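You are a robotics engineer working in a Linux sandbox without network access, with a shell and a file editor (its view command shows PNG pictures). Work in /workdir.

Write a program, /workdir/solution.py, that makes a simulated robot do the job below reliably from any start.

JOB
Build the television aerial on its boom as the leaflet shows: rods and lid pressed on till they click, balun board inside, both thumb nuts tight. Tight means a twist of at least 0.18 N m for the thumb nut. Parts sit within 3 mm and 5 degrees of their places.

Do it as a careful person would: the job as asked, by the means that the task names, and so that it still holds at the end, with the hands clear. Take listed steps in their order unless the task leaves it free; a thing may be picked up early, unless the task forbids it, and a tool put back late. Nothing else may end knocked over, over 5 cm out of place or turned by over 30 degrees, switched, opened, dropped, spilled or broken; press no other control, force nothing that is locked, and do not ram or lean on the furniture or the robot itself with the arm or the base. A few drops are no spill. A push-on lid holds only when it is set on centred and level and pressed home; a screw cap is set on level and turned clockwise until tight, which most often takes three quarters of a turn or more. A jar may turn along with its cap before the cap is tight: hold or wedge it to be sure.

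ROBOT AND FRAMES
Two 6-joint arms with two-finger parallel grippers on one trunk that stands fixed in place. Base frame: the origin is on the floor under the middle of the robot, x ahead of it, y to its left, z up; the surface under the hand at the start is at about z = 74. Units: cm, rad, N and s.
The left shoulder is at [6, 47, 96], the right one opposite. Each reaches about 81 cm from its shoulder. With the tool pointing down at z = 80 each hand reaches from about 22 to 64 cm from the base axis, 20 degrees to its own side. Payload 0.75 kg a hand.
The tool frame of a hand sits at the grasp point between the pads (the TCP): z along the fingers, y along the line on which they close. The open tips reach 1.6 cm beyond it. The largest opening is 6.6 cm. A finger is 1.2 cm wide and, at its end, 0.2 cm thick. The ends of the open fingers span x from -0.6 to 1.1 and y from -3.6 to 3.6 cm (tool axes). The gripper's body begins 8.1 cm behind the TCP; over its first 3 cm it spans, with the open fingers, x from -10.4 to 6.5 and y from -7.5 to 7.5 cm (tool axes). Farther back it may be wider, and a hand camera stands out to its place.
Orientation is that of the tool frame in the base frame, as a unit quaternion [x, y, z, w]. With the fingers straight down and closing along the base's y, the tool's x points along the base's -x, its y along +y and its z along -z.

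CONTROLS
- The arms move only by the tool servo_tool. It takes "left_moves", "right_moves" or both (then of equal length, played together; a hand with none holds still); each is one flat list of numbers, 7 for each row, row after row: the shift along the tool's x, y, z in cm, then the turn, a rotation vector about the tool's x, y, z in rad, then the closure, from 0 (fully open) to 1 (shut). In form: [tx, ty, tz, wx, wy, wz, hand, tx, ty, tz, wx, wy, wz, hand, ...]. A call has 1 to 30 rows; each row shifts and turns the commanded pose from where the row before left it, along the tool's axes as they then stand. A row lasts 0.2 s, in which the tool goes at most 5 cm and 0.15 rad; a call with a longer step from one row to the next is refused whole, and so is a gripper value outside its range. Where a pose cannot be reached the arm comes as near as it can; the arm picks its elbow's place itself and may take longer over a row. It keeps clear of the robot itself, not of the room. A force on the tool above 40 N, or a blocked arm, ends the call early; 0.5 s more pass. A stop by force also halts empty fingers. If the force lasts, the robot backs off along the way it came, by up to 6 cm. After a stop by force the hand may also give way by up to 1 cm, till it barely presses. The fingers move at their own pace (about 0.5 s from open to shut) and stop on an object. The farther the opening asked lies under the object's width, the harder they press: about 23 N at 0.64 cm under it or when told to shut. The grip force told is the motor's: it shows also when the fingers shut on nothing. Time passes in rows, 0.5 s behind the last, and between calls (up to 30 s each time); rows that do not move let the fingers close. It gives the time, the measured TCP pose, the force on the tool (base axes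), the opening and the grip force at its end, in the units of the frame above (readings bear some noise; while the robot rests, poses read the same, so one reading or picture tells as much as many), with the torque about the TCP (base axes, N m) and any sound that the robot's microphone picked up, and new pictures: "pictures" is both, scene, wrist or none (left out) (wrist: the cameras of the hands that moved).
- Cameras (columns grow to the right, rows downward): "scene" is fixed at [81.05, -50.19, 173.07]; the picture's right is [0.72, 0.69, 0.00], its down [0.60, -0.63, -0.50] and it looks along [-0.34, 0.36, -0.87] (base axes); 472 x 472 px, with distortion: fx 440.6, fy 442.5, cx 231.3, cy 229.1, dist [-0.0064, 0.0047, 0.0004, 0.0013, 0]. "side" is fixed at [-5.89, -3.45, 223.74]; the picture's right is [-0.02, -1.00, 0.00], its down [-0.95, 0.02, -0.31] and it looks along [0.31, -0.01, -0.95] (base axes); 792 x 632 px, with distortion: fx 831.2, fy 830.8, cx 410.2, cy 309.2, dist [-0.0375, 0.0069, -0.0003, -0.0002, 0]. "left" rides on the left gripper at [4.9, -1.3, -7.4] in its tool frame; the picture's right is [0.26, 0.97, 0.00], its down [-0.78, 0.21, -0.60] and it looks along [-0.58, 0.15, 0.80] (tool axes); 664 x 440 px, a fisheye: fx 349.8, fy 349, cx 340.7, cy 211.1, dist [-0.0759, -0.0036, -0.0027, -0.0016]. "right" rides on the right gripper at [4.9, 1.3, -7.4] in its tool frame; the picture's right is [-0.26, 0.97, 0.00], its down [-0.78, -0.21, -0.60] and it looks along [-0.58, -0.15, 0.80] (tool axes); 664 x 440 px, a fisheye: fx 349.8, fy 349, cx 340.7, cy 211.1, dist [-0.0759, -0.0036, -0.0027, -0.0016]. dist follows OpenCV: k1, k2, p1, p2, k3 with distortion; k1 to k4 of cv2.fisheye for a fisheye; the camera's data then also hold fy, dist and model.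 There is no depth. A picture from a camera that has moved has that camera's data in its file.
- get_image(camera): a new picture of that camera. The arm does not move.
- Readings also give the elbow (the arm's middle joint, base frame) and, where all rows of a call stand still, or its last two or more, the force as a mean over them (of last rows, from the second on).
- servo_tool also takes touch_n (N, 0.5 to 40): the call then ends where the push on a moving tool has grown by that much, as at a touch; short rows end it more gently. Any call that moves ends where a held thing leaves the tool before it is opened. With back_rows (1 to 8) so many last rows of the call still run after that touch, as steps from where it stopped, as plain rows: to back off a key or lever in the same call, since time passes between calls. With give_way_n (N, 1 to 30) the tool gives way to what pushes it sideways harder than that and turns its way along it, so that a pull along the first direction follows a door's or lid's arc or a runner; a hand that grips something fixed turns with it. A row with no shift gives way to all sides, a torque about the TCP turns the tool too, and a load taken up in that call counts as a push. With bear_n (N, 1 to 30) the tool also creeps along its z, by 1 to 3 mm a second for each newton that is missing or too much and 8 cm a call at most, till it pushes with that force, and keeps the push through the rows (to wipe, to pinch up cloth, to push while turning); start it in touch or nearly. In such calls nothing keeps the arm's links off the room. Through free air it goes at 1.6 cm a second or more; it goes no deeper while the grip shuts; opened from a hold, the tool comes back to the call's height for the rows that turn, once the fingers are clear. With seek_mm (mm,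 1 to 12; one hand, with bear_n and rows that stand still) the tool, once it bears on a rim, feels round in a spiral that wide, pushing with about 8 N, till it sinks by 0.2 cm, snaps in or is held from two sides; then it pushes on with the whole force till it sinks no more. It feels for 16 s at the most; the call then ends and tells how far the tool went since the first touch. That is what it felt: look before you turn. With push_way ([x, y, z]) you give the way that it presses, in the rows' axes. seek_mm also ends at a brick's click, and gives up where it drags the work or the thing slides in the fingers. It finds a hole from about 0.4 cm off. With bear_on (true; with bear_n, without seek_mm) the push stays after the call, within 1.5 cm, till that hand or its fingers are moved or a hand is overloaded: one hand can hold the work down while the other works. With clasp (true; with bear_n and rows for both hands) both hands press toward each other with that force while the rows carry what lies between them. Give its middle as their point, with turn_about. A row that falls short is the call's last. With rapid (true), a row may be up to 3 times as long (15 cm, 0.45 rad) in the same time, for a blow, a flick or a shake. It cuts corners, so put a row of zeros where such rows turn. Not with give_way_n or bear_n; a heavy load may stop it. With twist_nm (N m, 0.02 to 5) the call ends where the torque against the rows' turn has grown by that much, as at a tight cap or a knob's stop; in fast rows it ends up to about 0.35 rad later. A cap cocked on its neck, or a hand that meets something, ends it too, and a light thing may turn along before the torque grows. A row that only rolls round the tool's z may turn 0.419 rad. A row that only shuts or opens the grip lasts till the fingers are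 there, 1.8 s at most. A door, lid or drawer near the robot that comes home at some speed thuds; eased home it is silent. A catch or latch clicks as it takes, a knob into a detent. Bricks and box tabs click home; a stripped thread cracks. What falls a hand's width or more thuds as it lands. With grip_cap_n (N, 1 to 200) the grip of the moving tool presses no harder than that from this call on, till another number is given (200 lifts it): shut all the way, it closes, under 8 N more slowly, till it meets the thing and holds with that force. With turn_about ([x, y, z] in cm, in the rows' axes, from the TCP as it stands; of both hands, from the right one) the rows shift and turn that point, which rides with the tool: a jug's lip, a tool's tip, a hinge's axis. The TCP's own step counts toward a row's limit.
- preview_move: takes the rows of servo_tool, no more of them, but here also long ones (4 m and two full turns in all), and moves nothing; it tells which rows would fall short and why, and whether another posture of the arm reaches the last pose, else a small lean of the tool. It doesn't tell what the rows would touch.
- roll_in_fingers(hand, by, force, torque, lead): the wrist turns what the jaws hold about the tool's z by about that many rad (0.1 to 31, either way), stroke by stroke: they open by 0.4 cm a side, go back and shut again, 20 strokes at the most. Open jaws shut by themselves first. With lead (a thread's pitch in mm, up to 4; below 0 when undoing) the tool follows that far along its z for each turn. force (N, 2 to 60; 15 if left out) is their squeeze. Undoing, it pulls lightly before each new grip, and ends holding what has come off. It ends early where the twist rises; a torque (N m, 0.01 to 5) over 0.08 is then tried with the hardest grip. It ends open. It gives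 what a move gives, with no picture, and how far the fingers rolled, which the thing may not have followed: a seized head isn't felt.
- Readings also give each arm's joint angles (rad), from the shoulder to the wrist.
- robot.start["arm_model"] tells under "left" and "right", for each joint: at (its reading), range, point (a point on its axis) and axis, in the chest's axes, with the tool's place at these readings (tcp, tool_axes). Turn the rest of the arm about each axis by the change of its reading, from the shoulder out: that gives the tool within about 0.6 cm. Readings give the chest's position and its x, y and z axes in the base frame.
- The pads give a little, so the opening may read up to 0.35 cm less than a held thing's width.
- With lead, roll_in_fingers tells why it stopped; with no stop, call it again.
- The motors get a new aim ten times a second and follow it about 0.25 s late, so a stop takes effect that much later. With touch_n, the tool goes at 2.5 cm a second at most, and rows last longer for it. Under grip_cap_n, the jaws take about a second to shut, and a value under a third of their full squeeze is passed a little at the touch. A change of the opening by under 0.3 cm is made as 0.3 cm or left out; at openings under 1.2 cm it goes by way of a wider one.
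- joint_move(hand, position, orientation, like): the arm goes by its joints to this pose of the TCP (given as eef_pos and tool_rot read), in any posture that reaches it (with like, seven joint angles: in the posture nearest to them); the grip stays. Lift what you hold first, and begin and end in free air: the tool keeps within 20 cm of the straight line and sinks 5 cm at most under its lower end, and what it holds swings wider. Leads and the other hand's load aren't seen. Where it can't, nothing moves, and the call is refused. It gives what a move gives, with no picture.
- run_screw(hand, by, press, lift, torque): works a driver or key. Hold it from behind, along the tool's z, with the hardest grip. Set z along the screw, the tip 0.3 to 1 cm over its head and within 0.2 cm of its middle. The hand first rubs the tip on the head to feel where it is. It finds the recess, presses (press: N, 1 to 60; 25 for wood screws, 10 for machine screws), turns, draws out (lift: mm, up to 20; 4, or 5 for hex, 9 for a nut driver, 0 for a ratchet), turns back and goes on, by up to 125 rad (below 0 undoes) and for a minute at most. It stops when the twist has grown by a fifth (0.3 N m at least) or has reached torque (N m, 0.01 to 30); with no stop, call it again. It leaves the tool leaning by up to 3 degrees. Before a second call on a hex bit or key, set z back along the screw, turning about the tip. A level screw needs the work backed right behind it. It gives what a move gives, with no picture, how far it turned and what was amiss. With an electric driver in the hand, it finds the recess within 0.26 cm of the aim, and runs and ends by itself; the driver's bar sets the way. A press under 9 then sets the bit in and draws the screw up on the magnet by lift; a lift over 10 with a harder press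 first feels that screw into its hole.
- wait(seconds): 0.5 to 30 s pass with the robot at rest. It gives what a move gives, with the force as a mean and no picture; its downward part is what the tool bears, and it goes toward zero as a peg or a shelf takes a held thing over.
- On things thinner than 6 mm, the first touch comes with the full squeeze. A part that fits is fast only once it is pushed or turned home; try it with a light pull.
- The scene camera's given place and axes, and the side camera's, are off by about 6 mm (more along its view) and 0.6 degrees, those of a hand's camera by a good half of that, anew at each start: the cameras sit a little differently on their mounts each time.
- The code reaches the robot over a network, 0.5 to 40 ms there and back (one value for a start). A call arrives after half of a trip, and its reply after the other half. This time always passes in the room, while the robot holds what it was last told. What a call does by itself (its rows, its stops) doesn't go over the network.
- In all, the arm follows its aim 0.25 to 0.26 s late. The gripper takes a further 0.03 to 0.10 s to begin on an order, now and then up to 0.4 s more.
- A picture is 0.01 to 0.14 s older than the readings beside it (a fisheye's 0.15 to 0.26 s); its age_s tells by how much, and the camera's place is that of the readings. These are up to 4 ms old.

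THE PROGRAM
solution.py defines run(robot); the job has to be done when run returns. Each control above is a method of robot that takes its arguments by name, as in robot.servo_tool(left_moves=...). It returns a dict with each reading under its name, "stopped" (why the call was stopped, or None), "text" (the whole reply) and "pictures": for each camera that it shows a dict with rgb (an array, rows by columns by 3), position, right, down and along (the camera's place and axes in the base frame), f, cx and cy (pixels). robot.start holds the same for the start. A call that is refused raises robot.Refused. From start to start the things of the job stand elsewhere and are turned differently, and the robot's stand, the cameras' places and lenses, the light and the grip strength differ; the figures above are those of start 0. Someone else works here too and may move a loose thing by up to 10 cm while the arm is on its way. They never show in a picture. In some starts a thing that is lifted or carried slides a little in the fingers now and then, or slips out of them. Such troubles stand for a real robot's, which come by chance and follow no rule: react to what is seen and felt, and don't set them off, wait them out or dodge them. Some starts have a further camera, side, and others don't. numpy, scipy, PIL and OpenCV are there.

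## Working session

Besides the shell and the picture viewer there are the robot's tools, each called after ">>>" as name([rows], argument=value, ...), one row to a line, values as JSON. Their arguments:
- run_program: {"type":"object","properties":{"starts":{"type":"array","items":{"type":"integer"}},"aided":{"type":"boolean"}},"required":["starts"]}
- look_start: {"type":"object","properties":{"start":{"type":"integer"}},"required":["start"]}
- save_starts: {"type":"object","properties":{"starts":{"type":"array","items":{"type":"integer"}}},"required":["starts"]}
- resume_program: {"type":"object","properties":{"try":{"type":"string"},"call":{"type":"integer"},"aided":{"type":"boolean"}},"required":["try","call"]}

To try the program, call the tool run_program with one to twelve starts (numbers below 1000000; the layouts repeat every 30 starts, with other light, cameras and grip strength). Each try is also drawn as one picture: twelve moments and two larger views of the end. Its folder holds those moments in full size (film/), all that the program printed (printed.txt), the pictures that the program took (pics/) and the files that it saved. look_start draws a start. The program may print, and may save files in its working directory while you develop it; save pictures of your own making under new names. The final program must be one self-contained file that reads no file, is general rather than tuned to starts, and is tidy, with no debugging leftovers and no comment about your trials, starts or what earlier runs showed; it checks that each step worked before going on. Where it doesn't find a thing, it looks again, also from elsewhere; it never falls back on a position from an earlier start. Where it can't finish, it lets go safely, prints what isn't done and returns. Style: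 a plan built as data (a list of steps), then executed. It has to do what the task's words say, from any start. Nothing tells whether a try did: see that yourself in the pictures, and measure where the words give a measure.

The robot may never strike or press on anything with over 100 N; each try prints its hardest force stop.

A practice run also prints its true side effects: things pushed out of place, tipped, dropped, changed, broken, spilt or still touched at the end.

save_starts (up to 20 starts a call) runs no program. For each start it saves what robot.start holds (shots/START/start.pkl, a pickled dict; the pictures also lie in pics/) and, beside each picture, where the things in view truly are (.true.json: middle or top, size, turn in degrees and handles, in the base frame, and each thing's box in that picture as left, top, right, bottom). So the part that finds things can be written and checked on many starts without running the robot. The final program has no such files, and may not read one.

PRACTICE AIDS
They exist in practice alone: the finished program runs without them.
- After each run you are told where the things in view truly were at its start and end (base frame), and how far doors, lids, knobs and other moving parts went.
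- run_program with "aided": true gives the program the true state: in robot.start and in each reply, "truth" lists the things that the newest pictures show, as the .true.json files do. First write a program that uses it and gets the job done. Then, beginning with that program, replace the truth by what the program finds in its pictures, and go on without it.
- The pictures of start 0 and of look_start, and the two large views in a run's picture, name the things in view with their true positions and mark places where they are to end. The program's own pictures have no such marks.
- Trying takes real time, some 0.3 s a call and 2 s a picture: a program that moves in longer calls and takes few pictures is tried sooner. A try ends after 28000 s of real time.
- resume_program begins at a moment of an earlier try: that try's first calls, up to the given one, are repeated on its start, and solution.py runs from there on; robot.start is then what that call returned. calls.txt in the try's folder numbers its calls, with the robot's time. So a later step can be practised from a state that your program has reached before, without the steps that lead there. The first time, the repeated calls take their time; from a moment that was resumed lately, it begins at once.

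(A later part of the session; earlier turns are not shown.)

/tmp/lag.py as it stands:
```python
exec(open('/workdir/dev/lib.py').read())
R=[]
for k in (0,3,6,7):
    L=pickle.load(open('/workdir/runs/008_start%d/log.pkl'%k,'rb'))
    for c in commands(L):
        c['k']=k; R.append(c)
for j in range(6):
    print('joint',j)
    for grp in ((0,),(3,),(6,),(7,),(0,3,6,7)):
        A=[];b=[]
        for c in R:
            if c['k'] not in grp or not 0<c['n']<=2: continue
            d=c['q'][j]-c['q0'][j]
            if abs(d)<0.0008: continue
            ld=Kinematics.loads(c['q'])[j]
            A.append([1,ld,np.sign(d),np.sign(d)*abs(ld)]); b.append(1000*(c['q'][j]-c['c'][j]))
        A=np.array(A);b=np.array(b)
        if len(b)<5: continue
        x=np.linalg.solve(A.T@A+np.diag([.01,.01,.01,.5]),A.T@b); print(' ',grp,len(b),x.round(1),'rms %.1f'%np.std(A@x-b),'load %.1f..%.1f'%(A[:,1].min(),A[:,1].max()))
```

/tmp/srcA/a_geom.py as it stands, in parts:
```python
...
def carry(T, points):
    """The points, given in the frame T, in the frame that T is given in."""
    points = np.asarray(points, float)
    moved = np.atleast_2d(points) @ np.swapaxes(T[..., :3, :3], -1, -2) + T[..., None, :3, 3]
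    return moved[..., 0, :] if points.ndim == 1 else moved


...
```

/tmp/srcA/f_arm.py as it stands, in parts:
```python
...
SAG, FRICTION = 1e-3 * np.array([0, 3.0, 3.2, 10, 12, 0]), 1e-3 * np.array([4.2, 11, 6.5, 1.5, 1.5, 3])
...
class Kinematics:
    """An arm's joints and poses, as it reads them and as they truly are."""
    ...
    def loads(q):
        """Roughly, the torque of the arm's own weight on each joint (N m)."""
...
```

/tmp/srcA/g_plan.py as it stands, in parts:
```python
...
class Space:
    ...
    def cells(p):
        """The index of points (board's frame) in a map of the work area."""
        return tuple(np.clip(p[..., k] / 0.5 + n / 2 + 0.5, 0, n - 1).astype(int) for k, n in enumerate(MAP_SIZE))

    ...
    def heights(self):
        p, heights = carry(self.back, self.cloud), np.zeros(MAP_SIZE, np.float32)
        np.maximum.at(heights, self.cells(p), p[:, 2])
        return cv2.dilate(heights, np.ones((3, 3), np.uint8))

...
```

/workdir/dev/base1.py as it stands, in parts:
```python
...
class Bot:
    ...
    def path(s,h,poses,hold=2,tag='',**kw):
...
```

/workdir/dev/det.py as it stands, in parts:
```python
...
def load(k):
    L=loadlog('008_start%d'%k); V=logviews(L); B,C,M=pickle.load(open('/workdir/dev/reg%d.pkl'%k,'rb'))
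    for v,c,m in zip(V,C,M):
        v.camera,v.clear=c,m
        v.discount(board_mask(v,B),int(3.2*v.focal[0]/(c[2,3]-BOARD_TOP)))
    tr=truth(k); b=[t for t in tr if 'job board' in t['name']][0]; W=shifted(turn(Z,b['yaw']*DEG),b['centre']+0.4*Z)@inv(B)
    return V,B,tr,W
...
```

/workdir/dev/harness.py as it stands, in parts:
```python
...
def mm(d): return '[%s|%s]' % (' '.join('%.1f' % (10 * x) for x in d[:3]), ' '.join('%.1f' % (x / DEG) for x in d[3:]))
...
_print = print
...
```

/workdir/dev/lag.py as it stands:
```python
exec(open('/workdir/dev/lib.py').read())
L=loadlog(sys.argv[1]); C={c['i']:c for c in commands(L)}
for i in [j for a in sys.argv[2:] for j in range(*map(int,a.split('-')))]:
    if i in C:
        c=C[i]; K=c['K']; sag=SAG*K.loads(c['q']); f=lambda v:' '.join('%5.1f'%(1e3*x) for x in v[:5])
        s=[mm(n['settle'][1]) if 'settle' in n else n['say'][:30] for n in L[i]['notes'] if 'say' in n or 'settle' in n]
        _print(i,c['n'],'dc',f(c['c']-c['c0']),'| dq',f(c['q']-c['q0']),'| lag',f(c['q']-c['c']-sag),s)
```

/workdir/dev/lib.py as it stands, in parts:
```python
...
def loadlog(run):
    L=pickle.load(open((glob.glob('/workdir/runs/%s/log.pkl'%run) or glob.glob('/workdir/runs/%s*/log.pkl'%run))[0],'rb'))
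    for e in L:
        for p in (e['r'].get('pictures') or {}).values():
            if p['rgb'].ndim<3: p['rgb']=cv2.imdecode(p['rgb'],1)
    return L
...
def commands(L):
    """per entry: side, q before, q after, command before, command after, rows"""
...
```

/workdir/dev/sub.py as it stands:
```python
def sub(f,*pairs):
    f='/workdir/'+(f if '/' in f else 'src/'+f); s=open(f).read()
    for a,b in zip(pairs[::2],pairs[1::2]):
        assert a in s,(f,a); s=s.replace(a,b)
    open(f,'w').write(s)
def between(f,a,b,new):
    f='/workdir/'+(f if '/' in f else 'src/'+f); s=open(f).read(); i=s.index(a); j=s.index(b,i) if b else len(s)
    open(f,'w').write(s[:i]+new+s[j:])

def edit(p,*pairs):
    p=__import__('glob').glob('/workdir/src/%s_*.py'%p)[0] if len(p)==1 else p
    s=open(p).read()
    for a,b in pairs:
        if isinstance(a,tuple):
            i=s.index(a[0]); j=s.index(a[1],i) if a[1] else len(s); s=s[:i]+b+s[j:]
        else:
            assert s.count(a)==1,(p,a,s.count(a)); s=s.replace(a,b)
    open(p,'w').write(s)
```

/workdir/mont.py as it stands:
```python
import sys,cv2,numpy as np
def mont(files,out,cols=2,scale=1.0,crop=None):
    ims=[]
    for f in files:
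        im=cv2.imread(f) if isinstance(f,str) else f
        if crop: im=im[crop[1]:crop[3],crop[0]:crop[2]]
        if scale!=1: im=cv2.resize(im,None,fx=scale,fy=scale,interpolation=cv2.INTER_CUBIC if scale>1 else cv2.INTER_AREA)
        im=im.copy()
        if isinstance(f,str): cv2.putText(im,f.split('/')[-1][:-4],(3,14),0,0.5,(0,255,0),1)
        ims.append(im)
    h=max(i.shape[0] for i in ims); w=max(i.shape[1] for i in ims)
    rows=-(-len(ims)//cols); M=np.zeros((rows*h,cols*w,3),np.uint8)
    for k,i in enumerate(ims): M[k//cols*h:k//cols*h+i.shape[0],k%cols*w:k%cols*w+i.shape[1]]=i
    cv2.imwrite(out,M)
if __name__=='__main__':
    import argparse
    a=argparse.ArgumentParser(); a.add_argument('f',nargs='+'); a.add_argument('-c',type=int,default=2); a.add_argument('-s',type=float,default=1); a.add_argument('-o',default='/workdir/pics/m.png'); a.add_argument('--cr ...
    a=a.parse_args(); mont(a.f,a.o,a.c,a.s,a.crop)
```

```bash
cd /workdir && ls runs | tail -30; du -sh runs; df -h /workdir | tail -1; cat dev/replay.py | head -60
```

```text
007_start6
007_start7
008_start0
008_start3
008_start6
008_start7
009_start0
010_start11
011_start11
012_start11
013_start1
013_start11
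014_start0
015_start0
016_start0
016_start4
017_start4
018_start4
019_start10
019_start12
019_start16
019_start2
020_start34
020_start35
020_start39
020_start42
020_start43
020_start46
020_start47
020_start53
1.5G	runs
/dev/vda        252G  3.2G   78G   4% /
# replay.py [hold|exact] RUN... : redo logged in-hand and lying fits with the present code
exec(open('/workdir/dev/lib.py').read())
def notes(e):
    N = {}
    for n in e['notes']: N.update(n)
    return N
def cases(run):
    L = loadlog(run); last = {}; board = None
    for i, e in enumerate(L):
        N = notes(e); P = e['r'].get('pictures') or {}
        if 'camera' in N: last[N['view']] = N
        if not ('hold0' in N or 'part' in N): continue
        s = list(P)[0]; v = View(P[s]); v.opening = e['r'][s + '_width']
        class R: start = L[0]['r']
        arm = Arm(R, s); arm.take(e['r']); v.q = arm.q; arm.error[SEAT] = log6(inv(arm.mount) @ last[s]['seat'])
        bench = make_bench(last[s]['board'], last[s].get('leaflet')); bench.parts = [Part(KIND[k], T) for k, T in last[s]['things']]
        v.camera = N['camera'] if 'camera' in N else v.camera
        if 'hold0' not in N: Bench.mask_fingers(arm, v)
        v.discount(bench.board); arm.camera_at = lambda q, c=v.camera: c
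        yield i, N, v, arm, bench, ' '.join(n['say'] for n in e['notes'] if 'say' in n)
if __name__ == '__main__':
    ims = []
    for run in sys.argv[2:]:
        n = 0; t = time.time()
        for i, N, v, arm, bench, said in cases(run):
            if 'hold0' in N and sys.argv[1] == 'hold':
                kind = KIND[N['hold'][0]]; f = bench.find_hold(arm, v, kind, N['hold0']); n += 1
                d = None if f is None else log6(inv(pose(FINGERTIP)) @ f.T @ inv(N['hold'][1]) @ pose(FINGERTIP))
                if f is None or 'None' in said or norm(d[:3]) > .05 or norm(d[3:]) > 1.2 * DEG or merit(f) < 1.4:
                    print(run, i, kind.name, 'None' if f is None else mm(d) + ' sup %.2f fill %.2f' % (f.support, f.fill), '| was', said[-50:])
                    im = overlay(v, [(kind.shape, N['hold0'] if f is None else f.T)], 1, camera=arm.seat, col=(255, 0, 255))[:330, 100:580].copy(); cv2.putText(im, '%s %d' % (run, i), (5, 20), 0, .5, (255, 255, 255), 2); ims.append(im)
            if 'part' in N and sys.argv[1] == 'exact':
                kind = KIND[N['part'][0]]; part = min(bench.loose(kind), key=lambda p: gap(p.T, N['part'][1])[0]); ok = bench.place_exactly(part, v); n += 1
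                d = log6(inv(N['part'][1]) @ part.T); f = refine(kind, part.T, [v], bench.board, bench.things(part))
                if not ok or 'False' in said or norm(d[:3]) > .1 or norm(d[3:]) > 2 * DEG and kind is not NUT or merit(f) < 1.35:
                    print(run, i, kind.name, ok, mm(d), 'sup %.2f fill %.2f' % (f.support, f.fill), '| was', said[-70:])
                    im = overlay(v, [(kind.shape, part.T)], 1, col=(0, 255, 255))[:330, 100:580].copy(); cv2.putText(im, '%s %d' % (run, i), (5, 20), 0, .5, (255, 255, 255), 2); ims.append(im)
        print(run, n, 'cases %.0f s' % (time.time() - t))
    if ims: mont(ims[:16], '/workdir/pics/m.png', 4)
```

```bash
cd /workdir && cat > dev/mem.py <<'EOF'
import sys, resource, tracemalloc
src=open('/workdir/dev/dry.py').read()
head,tail=src.split("for k in map(int,sys.argv[1:]):")
exec(head)
def rss(): return resource.getrusage(resource.RUSAGE_SELF).ru_maxrss//1024
_print('loaded',rss())
def watch(cls,name):
    f=getattr(cls,name)
    def g(*a,**k):
        r0=rss(); r=f(*a,**k)
        if rss()>r0+20: _print(name,r0,rss(),flush=True)
        return r
    setattr(cls,name,g)
for n in('overhead','open_places','route','free'): watch(Space,n)
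_ph=plan_hops
def plan_hops(*a,**k):
    r0=rss(); r=_ph(*a,**k)
    if rss()>r0+20: _print('plan_hops',a[1].name,k,r0,rss(),flush=True)
    return r
exec("for k in map(int,sys.argv[1:]):"+tail)
_print('end',rss())
EOF
export OMP_NUM_THREADS=1; (ulimit -v 2500000; timeout 400 python3 dev/mem.py 23 > /tmp/m23.txt 2>&1 &  timeout 400 python3 dev/mem.py 13 > /tmp/m13.txt 2>&1; wait); cat /tmp/m23.txt /tmp/m13.txt
```

```text
loaded 98
overhead 181 935
plan_hops thumb nut {} 181 935
23 sim 998 cpu 105 33 lL33m sL00 sL54 sL00* sL11 sL54 sL11* sR00 sL54 sL00* sR00 sL54 sL00* lR11* lL00* lL45 lL11* lR22 lR54 lR33* dL22 dR00* tR11 tR54 tR00* bL00 bR00* lL22 lL00 lR00* rR00* tR45 tR00* []
end 950
loaded 98
overhead 179 245
plan_hops balun board {} 179 245
overhead 245 1021
plan_hops thumb nut {} 245 1021
13 sim 999 cpu 100 33 lL11 sR45 sR44* sR45 sR00 sL11* sL54 sR22 sL00* sR00 sL54 sL00* lR00* lL54 lR00* lR44m lR11* lR22 lR54 lR22* dL00 dL44 dR11* tR00 tR54 tR00* bR22* lR22 lR00* rR00* tR11 tR54 tR00* []
end 1033
```

```bash
cd /workdir && ls runs/020_start53 runs/020_start47 runs/020_start43; tail -3 runs/020_start53/calls.txt runs/020_start47/calls.txt runs/020_start43/calls.txt | cut -c1-250
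```

```text
runs/020_start43:
calls.txt
film
film.png
pics
printed.txt
solution.py

runs/020_start47:
calls.txt
film
film.png
pics
printed.txt
solution.py

runs/020_start53:
calls.txt
film
film.png
pics
printed.txt
solution.pytail: option used in invalid context -- 3
```

```bash
cd /workdir && python3 - <<'EOF'
import sys; sys.path.insert(0,'dev')
from sub import edit
edit('g',('''        p = carry((self.back @ T).astype(np.float32), points)
        return (p[..., 2] - self.heights[self.cells(p)]).min(-1)
''','''        batches = (carry(self.back @ batch, points) for batch in np.array_split(T, len(T) // 2000 + 1))
        return np.concatenate([(p[..., 2] - self.heights[self.cells(p)]).min(-1) for p in batches])
'''))
EOF
export OMP_NUM_THREADS=1; (timeout 400 python3 dev/mem.py 23 > /tmp/m23.txt 2>&1 &  timeout 500 python3 dev/mem.py 14 > /tmp/m13.txt 2>&1; wait); cat /tmp/m23.txt /tmp/m13.txt
```

```text
loaded 98
open_places 181 233
plan_hops reflector {} 181 233
23 sim 998 cpu 103 33 lL33m sL00 sL54 sL00* sL11 sL54 sL11* sR00 sL54 sL00* sR00 sL54 sL00* lR11* lL00* lL45 lL11* lR22 lR54 lR33* dL22 dR00* tR11 tR54 tR00* bL00 bR00* lL22 lL00 lR00* rR00* tR45 tR00* []
end 233
loaded 98
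plan_hops thumb nut {'spots': 80, 'budget': 800} 185 307
14 sim 1014 cpu 112 35 lL36m lL11 sL54 sL00* sR45 sL11* sL00 sL54 sL00* sR00 sL54 sL00* lL00* lL45 lR22* lR00 lR54 lR33* lR00 lL54 lL11* dL22 dR00* tR00 tL45 tL11 tR00* bL11 bR00* lL00 lR00* rR00* tR45 tR63 tR00* []
end 307
```

```bash
cd /workdir && export OMP_NUM_THREADS=1; python3 dev/lag.py 020_start46 368-400 585-606
```

```text
368 15 dc 264.3 110.7  82.4 -182.7 -307.8 | dq 268.7 106.7  77.2 -185.7 -315.7 | lag  -0.5  -9.5 -20.0   2.2   5.1 []
369 1 dc   0.0   0.0   0.0   0.0   0.0 | dq   0.1   3.7  -2.6  -0.3   3.5 | lag  -0.5  -5.8 -22.7   1.9   8.7 ['  hold [-1.2 -0.0 -3.4|0.5 -1.']
370 1 dc  14.2   8.8  14.7 -25.0 -26.2 | dq   8.0   7.1  13.2 -25.6 -28.6 | lag  -6.7  -7.5 -24.1   1.1   6.2 []
371 1 dc  -6.9 -23.7  -0.5  -0.0  -0.0 | dq   0.3   5.9  -3.5  -0.6  10.1 | lag   0.4  22.0 -27.1   0.5  16.5 []
372 1 dc   0.1  -4.6   4.4   0.0   0.2 | dq  -0.2  -2.2   3.5  -0.1  -1.3 | lag   0.1  24.5 -28.0   0.5  14.9 []
373 1 dc  -0.1  -4.6   4.4  -0.0  -1.8 | dq  -0.2  -1.4   2.0  -0.2  -0.4 | lag  -0.0  27.7 -30.4   0.3  16.4 []
374 1 dc  -0.1  -4.5   4.4   0.0  -1.8 | dq  -0.9  -2.8  -2.8   4.0  -0.3 | lag  -0.8  29.5 -37.6   4.3  17.9 []
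375 1 dc  -0.4  -2.8   4.4  -0.0  -1.8 | dq  -0.2  -2.7   4.5  -0.1  -1.8 | lag  -0.7  29.6 -37.5   4.2  17.9 ['[1.6 0.6 -2.0|-0.1 -0.0 -0.0]']
376 1 dc  -0.1  -2.5 -52.6   0.0  30.6 | dq   0.6  -2.3 -41.1  -5.0  28.0 | lag  -0.0  29.8 -26.1  -0.8  15.1 []
377 1 dc   0.0   0.0   0.0   0.0   0.0 | dq  -0.8   0.1  -4.0   1.5   1.8 | lag  -0.8  29.9 -30.1   0.7  16.9 ['  hold [0.1 0.0 -0.1|0.1 0.0 0']
378 4 dc   7.4  45.5  53.1   3.3 -29.6 | dq   2.5  14.7  53.2  -1.5 -36.8 | lag  -5.7  -1.0 -29.8  -4.1   9.9 []
379 1 dc  -5.9 -40.1   0.0   0.0  -0.0 | dq  -1.5 -14.8  10.8   4.1  -5.7 | lag  -1.3  24.4 -19.0   0.0   4.1 []
380 1 dc   5.6  40.5 -38.8  -0.0  -0.0 | dq  -0.4  11.1 -33.9   2.4   6.4 | lag  -7.4  -5.1 -14.2   2.4  10.4 []
381 1 dc  -7.0 -37.7  36.6  -0.0   0.0 | dq  -0.2  -8.3  26.1  -0.8  -3.5 | lag  -0.6  24.4 -24.7   1.7   7.0 []
382 1 dc   8.4  33.2 -32.4  -2.8  12.2 | dq  -0.2  -1.6 -10.8   0.7   5.0 | lag  -9.2 -10.5  -3.1   5.2  -0.2 []
383 1 dc   1.6   1.5  28.9  -1.0   0.0 | dq   3.5   3.5   8.4  -7.6   6.1 | lag  -7.4  -8.5 -23.5  -1.4   6.0 ['[-1.1 2.1 1.3|-0.6 -0.2 -0.2]']
384 4 dc  -8.2 -37.2 -41.3   2.6  30.0 | dq  -0.8  -0.6 -41.6   4.1  39.0 | lag   0.1  28.1 -23.9  -0.0  14.9 []
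385 1 dc   0.0   0.0   0.0   0.0   0.0 | dq  -0.5  -2.0   2.5   1.1  -2.3 | lag  -0.5  26.1 -21.4   1.1  12.6 ['  hold [0.0 0.0 -0.0|0.1 -0.1 ']
386 1 dc   9.3  -0.0  38.2  -4.1 -38.5 | dq  -0.4  -2.3  29.9   0.6 -37.7 | lag -10.1  23.8 -29.7   5.9  13.3 []
387 1 dc  -0.2  37.3  -0.9   0.0   0.0 | dq   1.1  11.4  -1.9  -4.5   0.3 | lag  -8.8  -2.2 -30.7   1.3  13.7 []
388 1 dc   0.9 -31.9   2.9   0.0   0.0 | dq   1.9  -4.0   8.5  -1.3  -6.4 | lag  -7.8  25.7 -25.1   0.0   7.3 []
389 1 dc -13.3  -1.8 -25.7   3.2  -0.0 | dq  -5.2   0.8 -22.4   4.0   5.6 | lag   0.3  28.3 -21.8   0.8  12.8 []
390 1 dc  12.5   0.0  24.7  -0.0   0.0 | dq   2.7   0.3   4.1   1.5   4.6 | lag  -9.5  28.6 -42.3   2.3  17.5 []
391 1 dc  -9.7   0.0   4.3   0.0   0.8 | dq   0.5  -2.7  16.7  -1.3  -9.3 | lag   0.6  25.9 -30.0   1.0   7.4 ['[-0.1 0.4 0.5|-0.0 -0.1 -0.0]', 'above [0.4 0.1 15.5|-0.1 -0.0 ']
392 5 dc   0.2  37.0  16.3  -4.9 -21.7 | dq  -1.0   4.1  21.7  -4.4 -21.2 | lag  -0.6  -7.0 -24.5   1.5   7.9 ['below [1.7 0.1 6.5|-0.1 -0.2 -']
393 1 dc  10.2   0.0 -29.0   3.1  15.3 | dq   1.2   4.0 -23.2   1.2  19.3 | lag  -9.7  -3.1 -18.8  -0.4  11.8 []
394 1 dc -10.2 -34.6  23.8   0.0  -9.3 | dq  -1.4  -1.7   7.8   4.1  -5.5 | lag  -0.9  29.8 -34.8   3.7  15.6 []
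395 1 dc  10.0  -2.0   4.5  -2.4  -1.8 | dq   2.4   2.0  -5.6  -5.5   5.1 | lag  -8.5  33.8 -44.9   0.5  22.6 []
396 1 dc  -8.4  -2.1   4.6   0.0  -1.8 | dq  -0.8  -6.9  13.7  -0.3  -7.0 | lag  -1.0  29.1 -35.8   0.2  17.4 []
397 1 dc  -1.5  37.5 -33.6  -0.0  -1.1 | dq  -0.2   5.6 -19.3  -3.2  -3.1 | lag   0.3  -3.0 -21.5  -3.0  15.2 []
398 1 dc  -0.1   0.0  28.6   0.0   0.0 | dq   0.3  -1.3   3.6  -0.9  -4.8 | lag   0.7  -4.3 -46.5  -3.9  10.3 ['[3.9 -1.7 -2.6|0.4 0.6 0.4]']
399 4 dc   0.1 -37.2 -59.0   0.0  38.1 | dq  -1.0  -4.1 -34.9   2.8  41.5 | lag  -0.4  28.8 -22.4  -1.1  13.7 ['press on the four long rods: t']
585 1 dc   1.6  -1.5  -0.0   9.8   4.7 | dq   1.6  -0.1  -1.0  -1.8   5.8 | lag  -5.3  15.6 -15.8 -15.9  -1.0 ['[1.0 0.0 0.4|-0.1 0.2 -0.5]']
586 1 dc   0.0   0.0   0.0   0.0   0.0 | dq  -0.8  -0.2  -0.3  11.1   3.8 | lag  -6.1  15.3 -16.1  -4.7   2.8 []
587 25 dc 295.8 329.3 -997.0 -1357.7 500.0 | dq 301.3 315.6 -1006.0 -1345.2 511.4 | lag  -0.6  -5.6 -28.8   3.1  11.8 []
588 1 dc   0.0   0.0   0.0   0.0   0.0 | dq  -0.2   0.1   0.8  -0.1  -0.9 | lag  -0.9  -5.4 -28.1   2.9  10.9 ['  hold [-1.2 0.0 -0.9|-0.1 -0.']
589 1 dc   5.3  13.2  -8.4  13.8  -2.9 | dq  -0.2  12.5   2.2   9.8  -8.2 | lag  -6.4  -6.3 -17.4  -1.0   5.7 []
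590 1 dc   0.3 -23.7   0.5   0.0  -0.5 | dq   0.7   4.9 -16.1   2.4  19.0 | lag  -5.9  22.4 -34.0   1.4  25.2 []
591 1 dc  -6.8  -4.9   5.2   0.0  -2.3 | dq  -0.4  -2.5   3.7   0.4  -6.9 | lag   0.5  24.7 -35.5   1.8  20.5 []
592 1 dc  -0.2  -4.7   5.1   0.0  -2.3 | dq   0.3  -1.9   7.7  -4.9  -7.1 | lag   1.0  27.6 -33.0  -3.1  15.8 []
593 1 dc   0.1  -4.7   5.0  -0.0  -2.2 | dq  -0.3  -2.8   1.9   2.8   0.1 | lag   0.6  29.5 -36.0  -0.2  18.1 []
594 1 dc   9.3  -2.7   4.9  -7.8  -2.1 | dq   0.1  -7.3  11.8  -6.5 -12.8 | lag  -8.6  25.0 -29.1   1.1   7.3 ['[-3.5 -0.2 -1.8|-0.3 -0.2 0.4]']
595 1 dc  -9.3  -4.2 -42.2   6.7  17.6 | dq   0.9  -5.0 -26.8   3.5  19.5 | lag   1.6  24.2 -13.8  -2.2   9.1 []
596 1 dc   0.0   0.0   0.0   0.0   0.0 | dq  -0.3   0.3  -3.9  -1.3   2.7 | lag   1.3  24.4 -17.7  -3.5  11.9 ['  hold [0.1 0.0 -0.2|-0.1 -0.6']
597 4 dc  -5.2  51.8  25.5  12.3  -2.7 | dq  -7.0  23.3  12.0  15.9  -3.8 | lag  -0.5  -4.1 -31.2   0.2  11.0 []
598 1 dc  13.0 -37.2   0.2  -5.5   0.0 | dq   5.7  -2.6  -0.7   0.2   4.2 | lag  -7.8  30.4 -32.1   5.8  15.2 []
599 1 dc  -8.1  -4.1   4.0  -2.2  -0.5 | dq   0.3  -6.9   1.9  -3.5  -1.6 | lag   0.6  27.7 -34.2   4.5  14.0 []
600 1 dc   0.1  41.1   0.8  -1.2  -1.9 | dq   0.0   4.0   6.9  -3.6   1.9 | lag   0.5  -9.4 -28.0   2.1  18.0 []
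601 1 dc   0.0 -39.7 -39.1  -0.0  -2.1 | dq  -1.7  -0.2 -38.3   0.1  -2.6 | lag  -1.2  30.0 -27.4   2.1  17.2 []
602 1 dc  -1.3   0.0  36.7   0.0   0.0 | dq  -0.4  -7.3  23.1  -4.9   2.7 | lag  -0.3  22.8 -40.9  -2.8  20.0 ['[-5.7 0.2 -4.9|-0.1 -0.5 0.3]']
603 1 dc  -0.2   0.0   0.0   0.0   0.0 | dq  -0.4   0.1  -0.3   1.8   2.3 | lag  -0.6  23.0 -41.3  -1.0  22.4 []
604 1 dc   0.0   0.0   0.0   0.0   0.0 | dq  -0.1  -0.4   0.8  -0.1  -0.4 | lag  -0.7  22.6 -40.5  -1.0  22.0 ['  hold [0.1 -0.0 0.0|-0.1 0.1 ']
605 1 dc  10.7  39.5   0.0   5.2   2.4 | dq   2.1  10.6  12.6   3.9  -8.9 | lag  -9.3  -6.4 -27.8  -2.2  10.8 []
```

```bash
cd /workdir && export OMP_NUM_THREADS=1; cat > dev/lag2.py <<'EOF'
exec(open('/workdir/dev/lib.py').read())
L=loadlog(sys.argv[1]); C={c['i']:c for c in commands(L)}
for i in [j for a in sys.argv[2:] for j in range(*map(int,a.split('-')))]:
    if i in C:
        c=C[i]; K=c['K']; s=c['side']; J=np.delete(L[i]['r'][s+'_joint angles'],2); J0=np.delete(L[i-1]['r'].get(s+'_joint angles',np.zeros(7)),2); sag=SAG*K.loads(J); f=lambda v:' '.join('%5.1f'%(1e3*x) for x in v[:5])
        n=[mm(n['settle'][1]) if 'settle' in n else n['say'][:20] for n in L[i]['notes'] if 'say' in n or 'settle' in n]
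        _print(i,c['n'],'dc',f(c['c']-c['c0']),'| dJ',f(J-J0),'| lag',f(J-c['c']-sag),'| ik-J',f(c['q']-J),'F',np.round(c['F']),n)
_print(J, K.loads(J))
EOF
python3 dev/lag2.py 020_start46 368-400 587-606
```

```text
368 15 dc 264.3 110.7  82.4 -182.7 -307.8 | dJ 271.0 106.0  79.0 -185.0 -316.0 | lag   0.3  -5.9 -24.0   2.2   7.5 | ik-J  -0.8  -3.6   4.0   0.0  -2.3 F [0. 1. 2.] []
369 1 dc   0.0   0.0   0.0   0.0   0.0 | dJ   0.0   2.0   0.0   0.0   0.0 | lag   0.3  -3.9 -24.0   2.2   7.5 | ik-J  -0.8  -1.8   1.3  -0.3   1.2 F [-1. -2.  1.] ['  hold [-1.2 -0.0 -3']
370 1 dc  14.2   8.8  14.7 -25.0 -26.2 | dJ   7.0   8.0  12.0 -26.0 -28.0 | lag  -6.9  -4.8 -26.7   1.1   5.7 | ik-J   0.2  -2.8   2.6   0.1   0.6 F [-1. -1.  1.] []
371 1 dc  -6.9 -23.7  -0.5  -0.0  -0.0 | dJ   0.0   4.0   0.0   0.0   7.0 | lag  -0.1  22.9 -26.1   1.1  12.7 | ik-J   0.5  -0.9  -1.0  -0.5   3.7 F [ 0. -1. -1.] []
372 1 dc   0.1  -4.6   4.4   0.0   0.2 | dJ   0.0   0.0   0.0   0.0   2.0 | lag  -0.2  27.5 -30.6   1.1  14.5 | ik-J   0.3  -3.0   2.5  -0.6   0.4 F [ 4.  5. -1.] []
373 1 dc  -0.1  -4.6   4.4  -0.0  -1.8 | dJ   0.0  -2.0   0.0   0.0   1.0 | lag  -0.1  30.1 -35.0   1.1  17.4 | ik-J   0.1  -2.4   4.5  -0.8  -1.0 F [ 2.  3. -1.] []
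374 1 dc  -0.1  -4.5   4.4   0.0  -1.8 | dJ   0.0  -3.0   2.0   2.0  -3.0 | lag  -0.0  31.7 -37.4   3.1  16.2 | ik-J  -0.8  -2.2  -0.2   1.3   1.8 F [ 4.  6. -1.] []
375 1 dc  -0.4  -2.8   4.4  -0.0  -1.8 | dJ   0.0  -4.0   5.0   0.0  -2.0 | lag   0.3  30.5 -36.8   3.1  16.0 | ik-J  -1.0  -0.9  -0.7   1.2   1.9 F [ 7.  8. -2.] ['[1.6 0.6 -2.0|-0.1 -0.0 -0.0]']
376 1 dc  -0.1  -2.5 -52.6   0.0  30.6 | dJ   0.0  -2.0 -44.0  -4.0  28.0 | lag   0.4  31.0 -28.2  -1.0  13.2 | ik-J  -0.4  -1.2   2.1   0.2   1.9 F [ 0.  0. -3.] []
377 1 dc   0.0   0.0   0.0   0.0   0.0 | dJ   0.0   0.0  -3.0   0.0   2.0 | lag   0.4  31.0 -31.2  -1.0  15.2 | ik-J  -1.2  -1.1   1.2   1.7   1.7 F [-0.  1. -3.] ['  hold [0.1 0.0 -0.1']
378 4 dc   7.4  45.5  53.1   3.3 -29.6 | dJ   1.0  14.0  54.0   0.0 -37.0 | lag  -6.0  -0.5 -30.3  -4.3   8.1 | ik-J   0.3  -0.5   0.4   0.1   1.8 F [2. 2. 2.] []
379 1 dc  -5.9 -40.1   0.0   0.0  -0.0 | dJ  -1.0 -12.0   5.0   6.0  -1.0 | lag  -1.1  27.7 -25.3   1.8   7.0 | ik-J  -0.2  -3.3   6.2  -1.7  -2.9 F [ 3.  5. -1.] []
380 1 dc   5.6  40.5 -38.8  -0.0  -0.0 | dJ   0.0  11.0 -33.0   0.0   5.0 | lag  -6.7  -2.0 -19.5   1.8  11.9 | ik-J  -0.7  -3.2   5.3   0.7  -1.5 F [-4. -6. -0.] []
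381 1 dc  -7.0 -37.7  36.6  -0.0   0.0 | dJ   0.0  -9.0  26.0   0.0  -4.0 | lag   0.3  26.8 -30.1   1.8   8.0 | ik-J  -0.9  -2.5   5.4  -0.1  -1.0 F [ 6. 10. -0.] []
382 1 dc   8.4  33.2 -32.4  -2.8  12.2 | dJ   0.0   0.0 -10.0   0.0   6.0 | lag  -8.2  -6.4  -7.7   4.6   1.8 | ik-J  -1.1  -4.1   4.6   0.6  -2.0 F [-5. -8. -0.] []
383 1 dc   1.6   1.5  28.9  -1.0   0.0 | dJ   1.0   3.0   8.0  -6.0   5.0 | lag  -8.8  -4.9 -28.6  -0.5   6.9 | ik-J   1.4  -3.6   5.0  -1.0  -0.8 F [ 0. -0.  1.] ['[-1.1 2.1 1.3|-0.6 -0.2 -0.2]']
384 4 dc  -8.2 -37.2 -41.3   2.6  30.0 | dJ   0.0   0.0 -45.0   4.0  42.0 | lag  -0.6  32.3 -32.3   0.9  18.8 | ik-J   0.7  -4.2   8.4  -0.9  -3.9 F [ 1.  0. -2.] []
385 1 dc   0.0   0.0   0.0   0.0   0.0 | dJ   0.0   0.0   0.0   0.0   0.0 | lag  -0.6  32.3 -32.3   0.9  18.8 | ik-J   0.1  -6.3  11.0   0.2  -6.2 F [ 0.  2. -2.] ['  hold [0.0 0.0 -0.0']
386 1 dc   9.3  -0.0  38.2  -4.1 -38.5 | dJ   0.0  -8.0  40.0   0.0 -46.0 | lag  -9.8  24.3 -30.6   5.1  11.2 | ik-J  -0.3  -0.6   0.8   0.8   2.1 F [ 1.  1. -2.] []
387 1 dc  -0.2  37.3  -0.9   0.0   0.0 | dJ   0.0  10.0   0.0  -4.0  -1.0 | lag  -9.6  -3.0 -29.6   1.0  10.3 | ik-J   0.8   0.8  -1.0   0.3   3.4 F [-2. -3.  0.] []
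388 1 dc   0.9 -31.9   2.9   0.0   0.0 | dJ   2.0   0.0   2.0  -1.0   0.0 | lag  -8.5  28.9 -30.6   0.0  10.3 | ik-J   0.7  -3.2   5.5   0.0  -3.0 F [ 3.  5. -2.] []
389 1 dc -13.3  -1.8 -25.7   3.2  -0.0 | dJ  -5.0   2.0 -23.0   3.0   5.0 | lag  -0.2  32.6 -27.9  -0.2  15.2 | ik-J   0.5  -4.4   6.1   1.0  -2.4 F [ 0.  1. -2.] []
390 1 dc  12.5   0.0  24.7  -0.0   0.0 | dJ   3.0  -2.0   7.0   0.0   1.0 | lag  -9.7  30.7 -45.5  -0.2  16.2 | ik-J   0.2  -2.1   3.2   2.5   1.2 F [ 6.  7. -0.] []
391 1 dc  -9.7   0.0   4.3   0.0   0.8 | dJ   0.0  -2.0  16.0   0.0  -6.0 | lag  -0.1  28.7 -33.8  -0.2   9.5 | ik-J   0.7  -2.9   3.8   1.2  -2.1 F [ 4.  6. -1.] ['[-0.1 0.4 0.5|-0.0 -0.1 -0.0]', 'above [0.4 0.1 15.5|']
392 5 dc   0.2  37.0  16.3  -4.9 -21.7 | dJ   0.0   4.0  23.0  -5.0 -23.0 | lag  -0.3  -4.3 -27.0  -0.3   8.2 | ik-J  -0.3  -2.8   2.6   1.7  -0.4 F [2. 2. 0.] ['below [1.7 0.1 6.5|-']
393 1 dc  10.2   0.0 -29.0   3.1  15.3 | dJ   0.0   3.0 -23.0   2.0  19.0 | lag -10.5  -1.3 -21.1  -1.4  11.9 | ik-J   0.8  -1.8   2.3   0.9  -0.1 F [-4. -8.  0.] []
394 1 dc -10.2 -34.6  23.8   0.0  -9.3 | dJ  -1.0   0.0   5.0   5.0  -5.0 | lag  -1.3  33.3 -39.9   3.7  16.2 | ik-J   0.4  -3.5   5.1   0.0  -0.6 F [ 3.  4. -1.] []
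395 1 dc  10.0  -2.0   4.5  -2.4  -1.8 | dJ   3.0  -1.0   0.0  -5.0   2.0 | lag  -8.3  34.3 -44.4   1.0  20.0 | ik-J  -0.2  -0.5  -0.5  -0.5   2.5 F [ 4.  6. -1.] []
396 1 dc  -8.4  -2.1   4.6   0.0  -1.8 | dJ  -2.0  -7.0  14.0  -2.0  -7.0 | lag  -1.9  29.4 -34.9  -1.0  14.9 | ik-J   1.0  -0.4  -0.8   1.2   2.5 F [ 4.  4. -2.] []
397 1 dc  -1.5  37.5 -33.6  -0.0  -1.1 | dJ   0.0   8.0 -26.0   0.0   1.0 | lag  -0.4  -0.2 -27.4  -1.0  16.8 | ik-J   0.7  -2.8   5.9  -2.0  -1.7 F [-4. -6.  0.] []
398 1 dc  -0.1   0.0  28.6   0.0   0.0 | dJ   0.0   0.0   3.0  -2.0  -3.0 | lag  -0.3  -0.2 -53.0  -3.0  13.8 | ik-J   1.0  -4.1   6.5  -0.9  -3.5 F [3. 5. 8.] ['[3.9 -1.7 -2.6|0.4 0.6 0.4]']
399 4 dc   0.1 -37.2 -59.0   0.0  38.1 | dJ   0.0  -5.0 -33.0   0.0  38.0 | lag  -0.4  32.0 -27.1  -3.1  13.7 | ik-J  -0.0  -3.2   4.6   1.9  -0.0 F [ 0.  1. -3.] ['press on the four lo']
587 25 dc 295.8 329.3 -997.0 -1357.7 500.0 | dJ 300.0 317.0 -1009.0 -1345.0 515.0 | lag  -1.9  -2.8 -33.1   3.6  12.2 | ik-J   1.2  -2.8   4.3  -0.6  -0.5 F [-1.  1.  1.] []
588 1 dc   0.0   0.0   0.0   0.0   0.0 | dJ   0.0   0.0   2.0   0.0   0.0 | lag  -1.9  -2.8 -31.1   3.6  12.3 | ik-J   1.0  -2.7   3.1  -0.7  -1.4 F [0. 0. 2.] ['  hold [-1.2 0.0 -0.']
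589 1 dc   5.3  13.2  -8.4  13.8  -2.9 | dJ   0.0  13.0   0.0  10.0  -7.0 | lag  -7.1  -3.1 -22.7  -0.1   8.2 | ik-J   0.8  -3.2   5.3  -0.9  -2.6 F [-3. -5.  1.] []
590 1 dc   0.3 -23.7   0.5   0.0  -0.5 | dJ   0.0   3.0 -12.0   4.0  14.0 | lag  -7.4  23.6 -35.2   3.9  22.7 | ik-J   1.5  -1.2   1.2  -2.5   2.4 F [-2. -3. -1.] []
591 1 dc  -6.8  -4.9   5.2   0.0  -2.3 | dJ   0.0   0.0   0.0   0.0  -2.0 | lag  -0.6  28.4 -40.4   3.9  23.0 | ik-J   1.1  -3.7   4.9  -2.1  -2.5 F [ 2.  3. -0.] []
592 1 dc  -0.2  -4.7   5.1   0.0  -2.3 | dJ   0.0  -3.0   9.0  -5.0  -8.0 | lag  -0.5  30.2 -36.5  -1.1  17.3 | ik-J   1.5  -2.7   3.5  -2.0  -1.6 F [ 5.  7. -1.] []
593 1 dc   0.1  -4.7   5.0  -0.0  -2.2 | dJ   0.0  -4.0   3.0   1.0  -2.0 | lag  -0.6  30.9 -38.4  -0.1  17.5 | ik-J   1.2  -1.4   2.5  -0.1   0.6 F [ 4.  7. -2.] []
594 1 dc   9.3  -2.7   4.9  -7.8  -2.1 | dJ   0.0  -7.0  11.0  -7.0 -11.0 | lag  -9.8  26.6 -32.3   0.7   8.6 | ik-J   1.2  -1.7   3.2   0.4  -1.2 F [ 5.  6. -1.] ['[-3.5 -0.2 -1.8|-0.3 -0.2 0.4]']
595 1 dc  -9.3  -4.2 -42.2   6.7  17.6 | dJ   2.0  -3.0 -30.0   6.0  21.0 | lag   1.5  27.8 -20.2  -0.1  11.9 | ik-J   0.1  -3.7   6.4  -2.1  -2.8 F [ 1.  1. -2.] []
596 1 dc   0.0   0.0   0.0   0.0   0.0 | dJ  -2.0  -2.0   0.0   0.0   0.0 | lag  -0.5  25.8 -20.3  -0.1  11.9 | ik-J   1.8  -1.4   2.5  -3.5  -0.0 F [ 2.  3. -2.] ['  hold [0.1 0.0 -0.2']
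597 4 dc  -5.2  51.8  25.5  12.3  -2.7 | dJ  -7.0  24.0  10.0  15.0  -3.0 | lag  -2.3  -2.1 -35.7   2.8  11.8 | ik-J   1.8  -2.1   4.5  -2.6  -0.8 F [-1.  0.  0.] []
598 1 dc  13.0 -37.2   0.2  -5.5   0.0 | dJ   7.0  -3.0   0.0  -2.0   5.0 | lag  -8.4  32.1 -35.9   6.2  16.9 | ik-J   0.6  -1.7   3.8  -0.4  -1.7 F [ 3.  4. -3.] []
599 1 dc  -8.1  -4.1   4.0  -2.2  -0.5 | dJ   0.0  -7.0   6.0  -3.0  -3.0 | lag  -0.2  29.3 -33.8   5.4  14.3 | ik-J   0.8  -1.6  -0.4  -0.9  -0.3 F [ 4.  7. -2.] []
600 1 dc   0.1  41.1   0.8  -1.2  -1.9 | dJ   0.0   5.0   3.0  -4.0   1.0 | lag  -0.3  -6.8 -31.6   2.6  17.3 | ik-J   0.8  -2.6   3.6  -0.5   0.7 F [-5. -6.  3.] []
601 1 dc   0.0 -39.7 -39.1  -0.0  -2.1 | dJ  -1.0   0.0 -40.0   0.0   0.0 | lag  -1.3  32.7 -32.6   2.6  19.1 | ik-J   0.1  -2.7   5.2  -0.4  -1.9 F [ 2.  1. -2.] []
602 1 dc  -1.3   0.0  36.7   0.0   0.0 | dJ   0.0  -7.0  24.0  -3.0   2.0 | lag  -0.0  25.9 -45.2  -0.5  21.2 | ik-J  -0.3  -3.0   4.3  -2.3  -1.2 F [ 2.  4. -1.] ['[-5.7 0.2 -4.9|-0.1 -0.5 0.3]']
603 1 dc  -0.2   0.0   0.0   0.0   0.0 | dJ   0.0   0.0   2.0   0.0   2.0 | lag   0.1  25.9 -43.2  -0.5  23.3 | ik-J  -0.7  -2.9   1.9  -0.5  -0.9 F [ 4.  6. -0.] []
604 1 dc   0.0   0.0   0.0   0.0   0.0 | dJ   0.0   0.0   0.0   0.0   0.0 | lag   0.1  25.9 -43.2  -0.5  23.3 | ik-J  -0.8  -3.3   2.8  -0.6  -1.3 F [3. 5. 0.] ['  hold [0.1 -0.0 0.0']
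605 1 dc  10.7  39.5   0.0   5.2   2.4 | dJ   0.0   9.0  12.0   7.0 -11.0 | lag -10.6  -4.7 -31.2   1.4  10.0 | ik-J   1.3  -1.8   3.4  -3.7   0.8 F [-1. -4.  1.] []
[ 1.    0.89  0.88 -0.46  1.15  1.1 ] [0.   8.99 3.49 0.26 0.12 0.  ]
```

```bash
cd /workdir && export OMP_NUM_THREADS=1; cat > dev/mkcmd.py <<'EOF'
# cache of commanded/read joints per call, all full runs
exec(open('/workdir/dev/lib.py').read())
out={}
for d in sorted(glob.glob('/workdir/runs/01[89]_*/log.pkl')+glob.glob('/workdir/runs/02*/log.pkl')):
    L=pickle.load(open(d,'rb')); run=d.split('/')[-2]; rows=[]
    for c in commands(L):
        i=c['i']; s=c['side']; r=L[i]['r']
        rows.append(dict(i=i,side=s,c=c['c'],c0=c['c0'],q=c['q'],J=np.delete(r[s+'_joint angles'],2),n=c['n'],F=c['F'],M=c['M'],w=r[s+'_width'],stop=bool(r.get('stopped')) or 'out of reach' in r['text'],args={k:v for k,v in L[i]['args'].items()},t=r['t'],say=[n['say'] for n in L[i]['notes'] if 'say' in n]))
    out[run]=dict(rows=rows,start={k:v for k,v in L[0]['r'].items()})
    _print(run,len(rows))
pickle.dump(out,open('/workdir/dev/cmd.pkl','wb'))
EOF
python3 dev/mkcmd.py; cat > /tmp/a.py <<'EOF'
exec(open('/workdir/dev/lib.py').read())
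D=pickle.load(open('/workdir/dev/cmd.pkl','rb'))
R=D['020_start46']['rows']; ok={'left':True,'right':True}; k=0
for r in R:
    s=r['side']
    if r['stop']: ok[s]=False
    if r['n']==-1: ok[s]=True
    if ok[s] and (r['n']>8 or r['n']==-1) and r['i']<700:
        f=lambda v:' '.join('%5.1f'%(1e3*x) for x in v[:5])
        _print(r['i'],s[0],r['n'],r['J'][:5],'lag',f(r['J']-r['c']-SAG*Kinematics.loads(r['J'])))
EOF
python3 /tmp/a.py
```

```text
Traceback (most recent call last):
  File "/workdir/dev/mkcmd.py", line 6, in <module>
    for c in commands(L):
             ~~~~~~~~^^^
  File "<string>", line 23, in commands
  File "/workdir/src/f_arm.py", line 32, in __init__
    self.mount = inv(self.read_pose(start)) @ camera_pose(start['pictures'][side])
                                                          ~~~~~~~~~~~~~~~~~^^^^^^
KeyError: 'left'
Traceback (most recent call last):
  File "/tmp/a.py", line 2, in <module>
    D=pickle.load(open('/workdir/dev/cmd.pkl','rb'))
                  ~~~~^^^^^^^^^^^^^^^^^^^^^^^^^^^^^
FileNotFoundError: [Errno 2] No such file or directory: '/workdir/dev/cmd.pkl'
```

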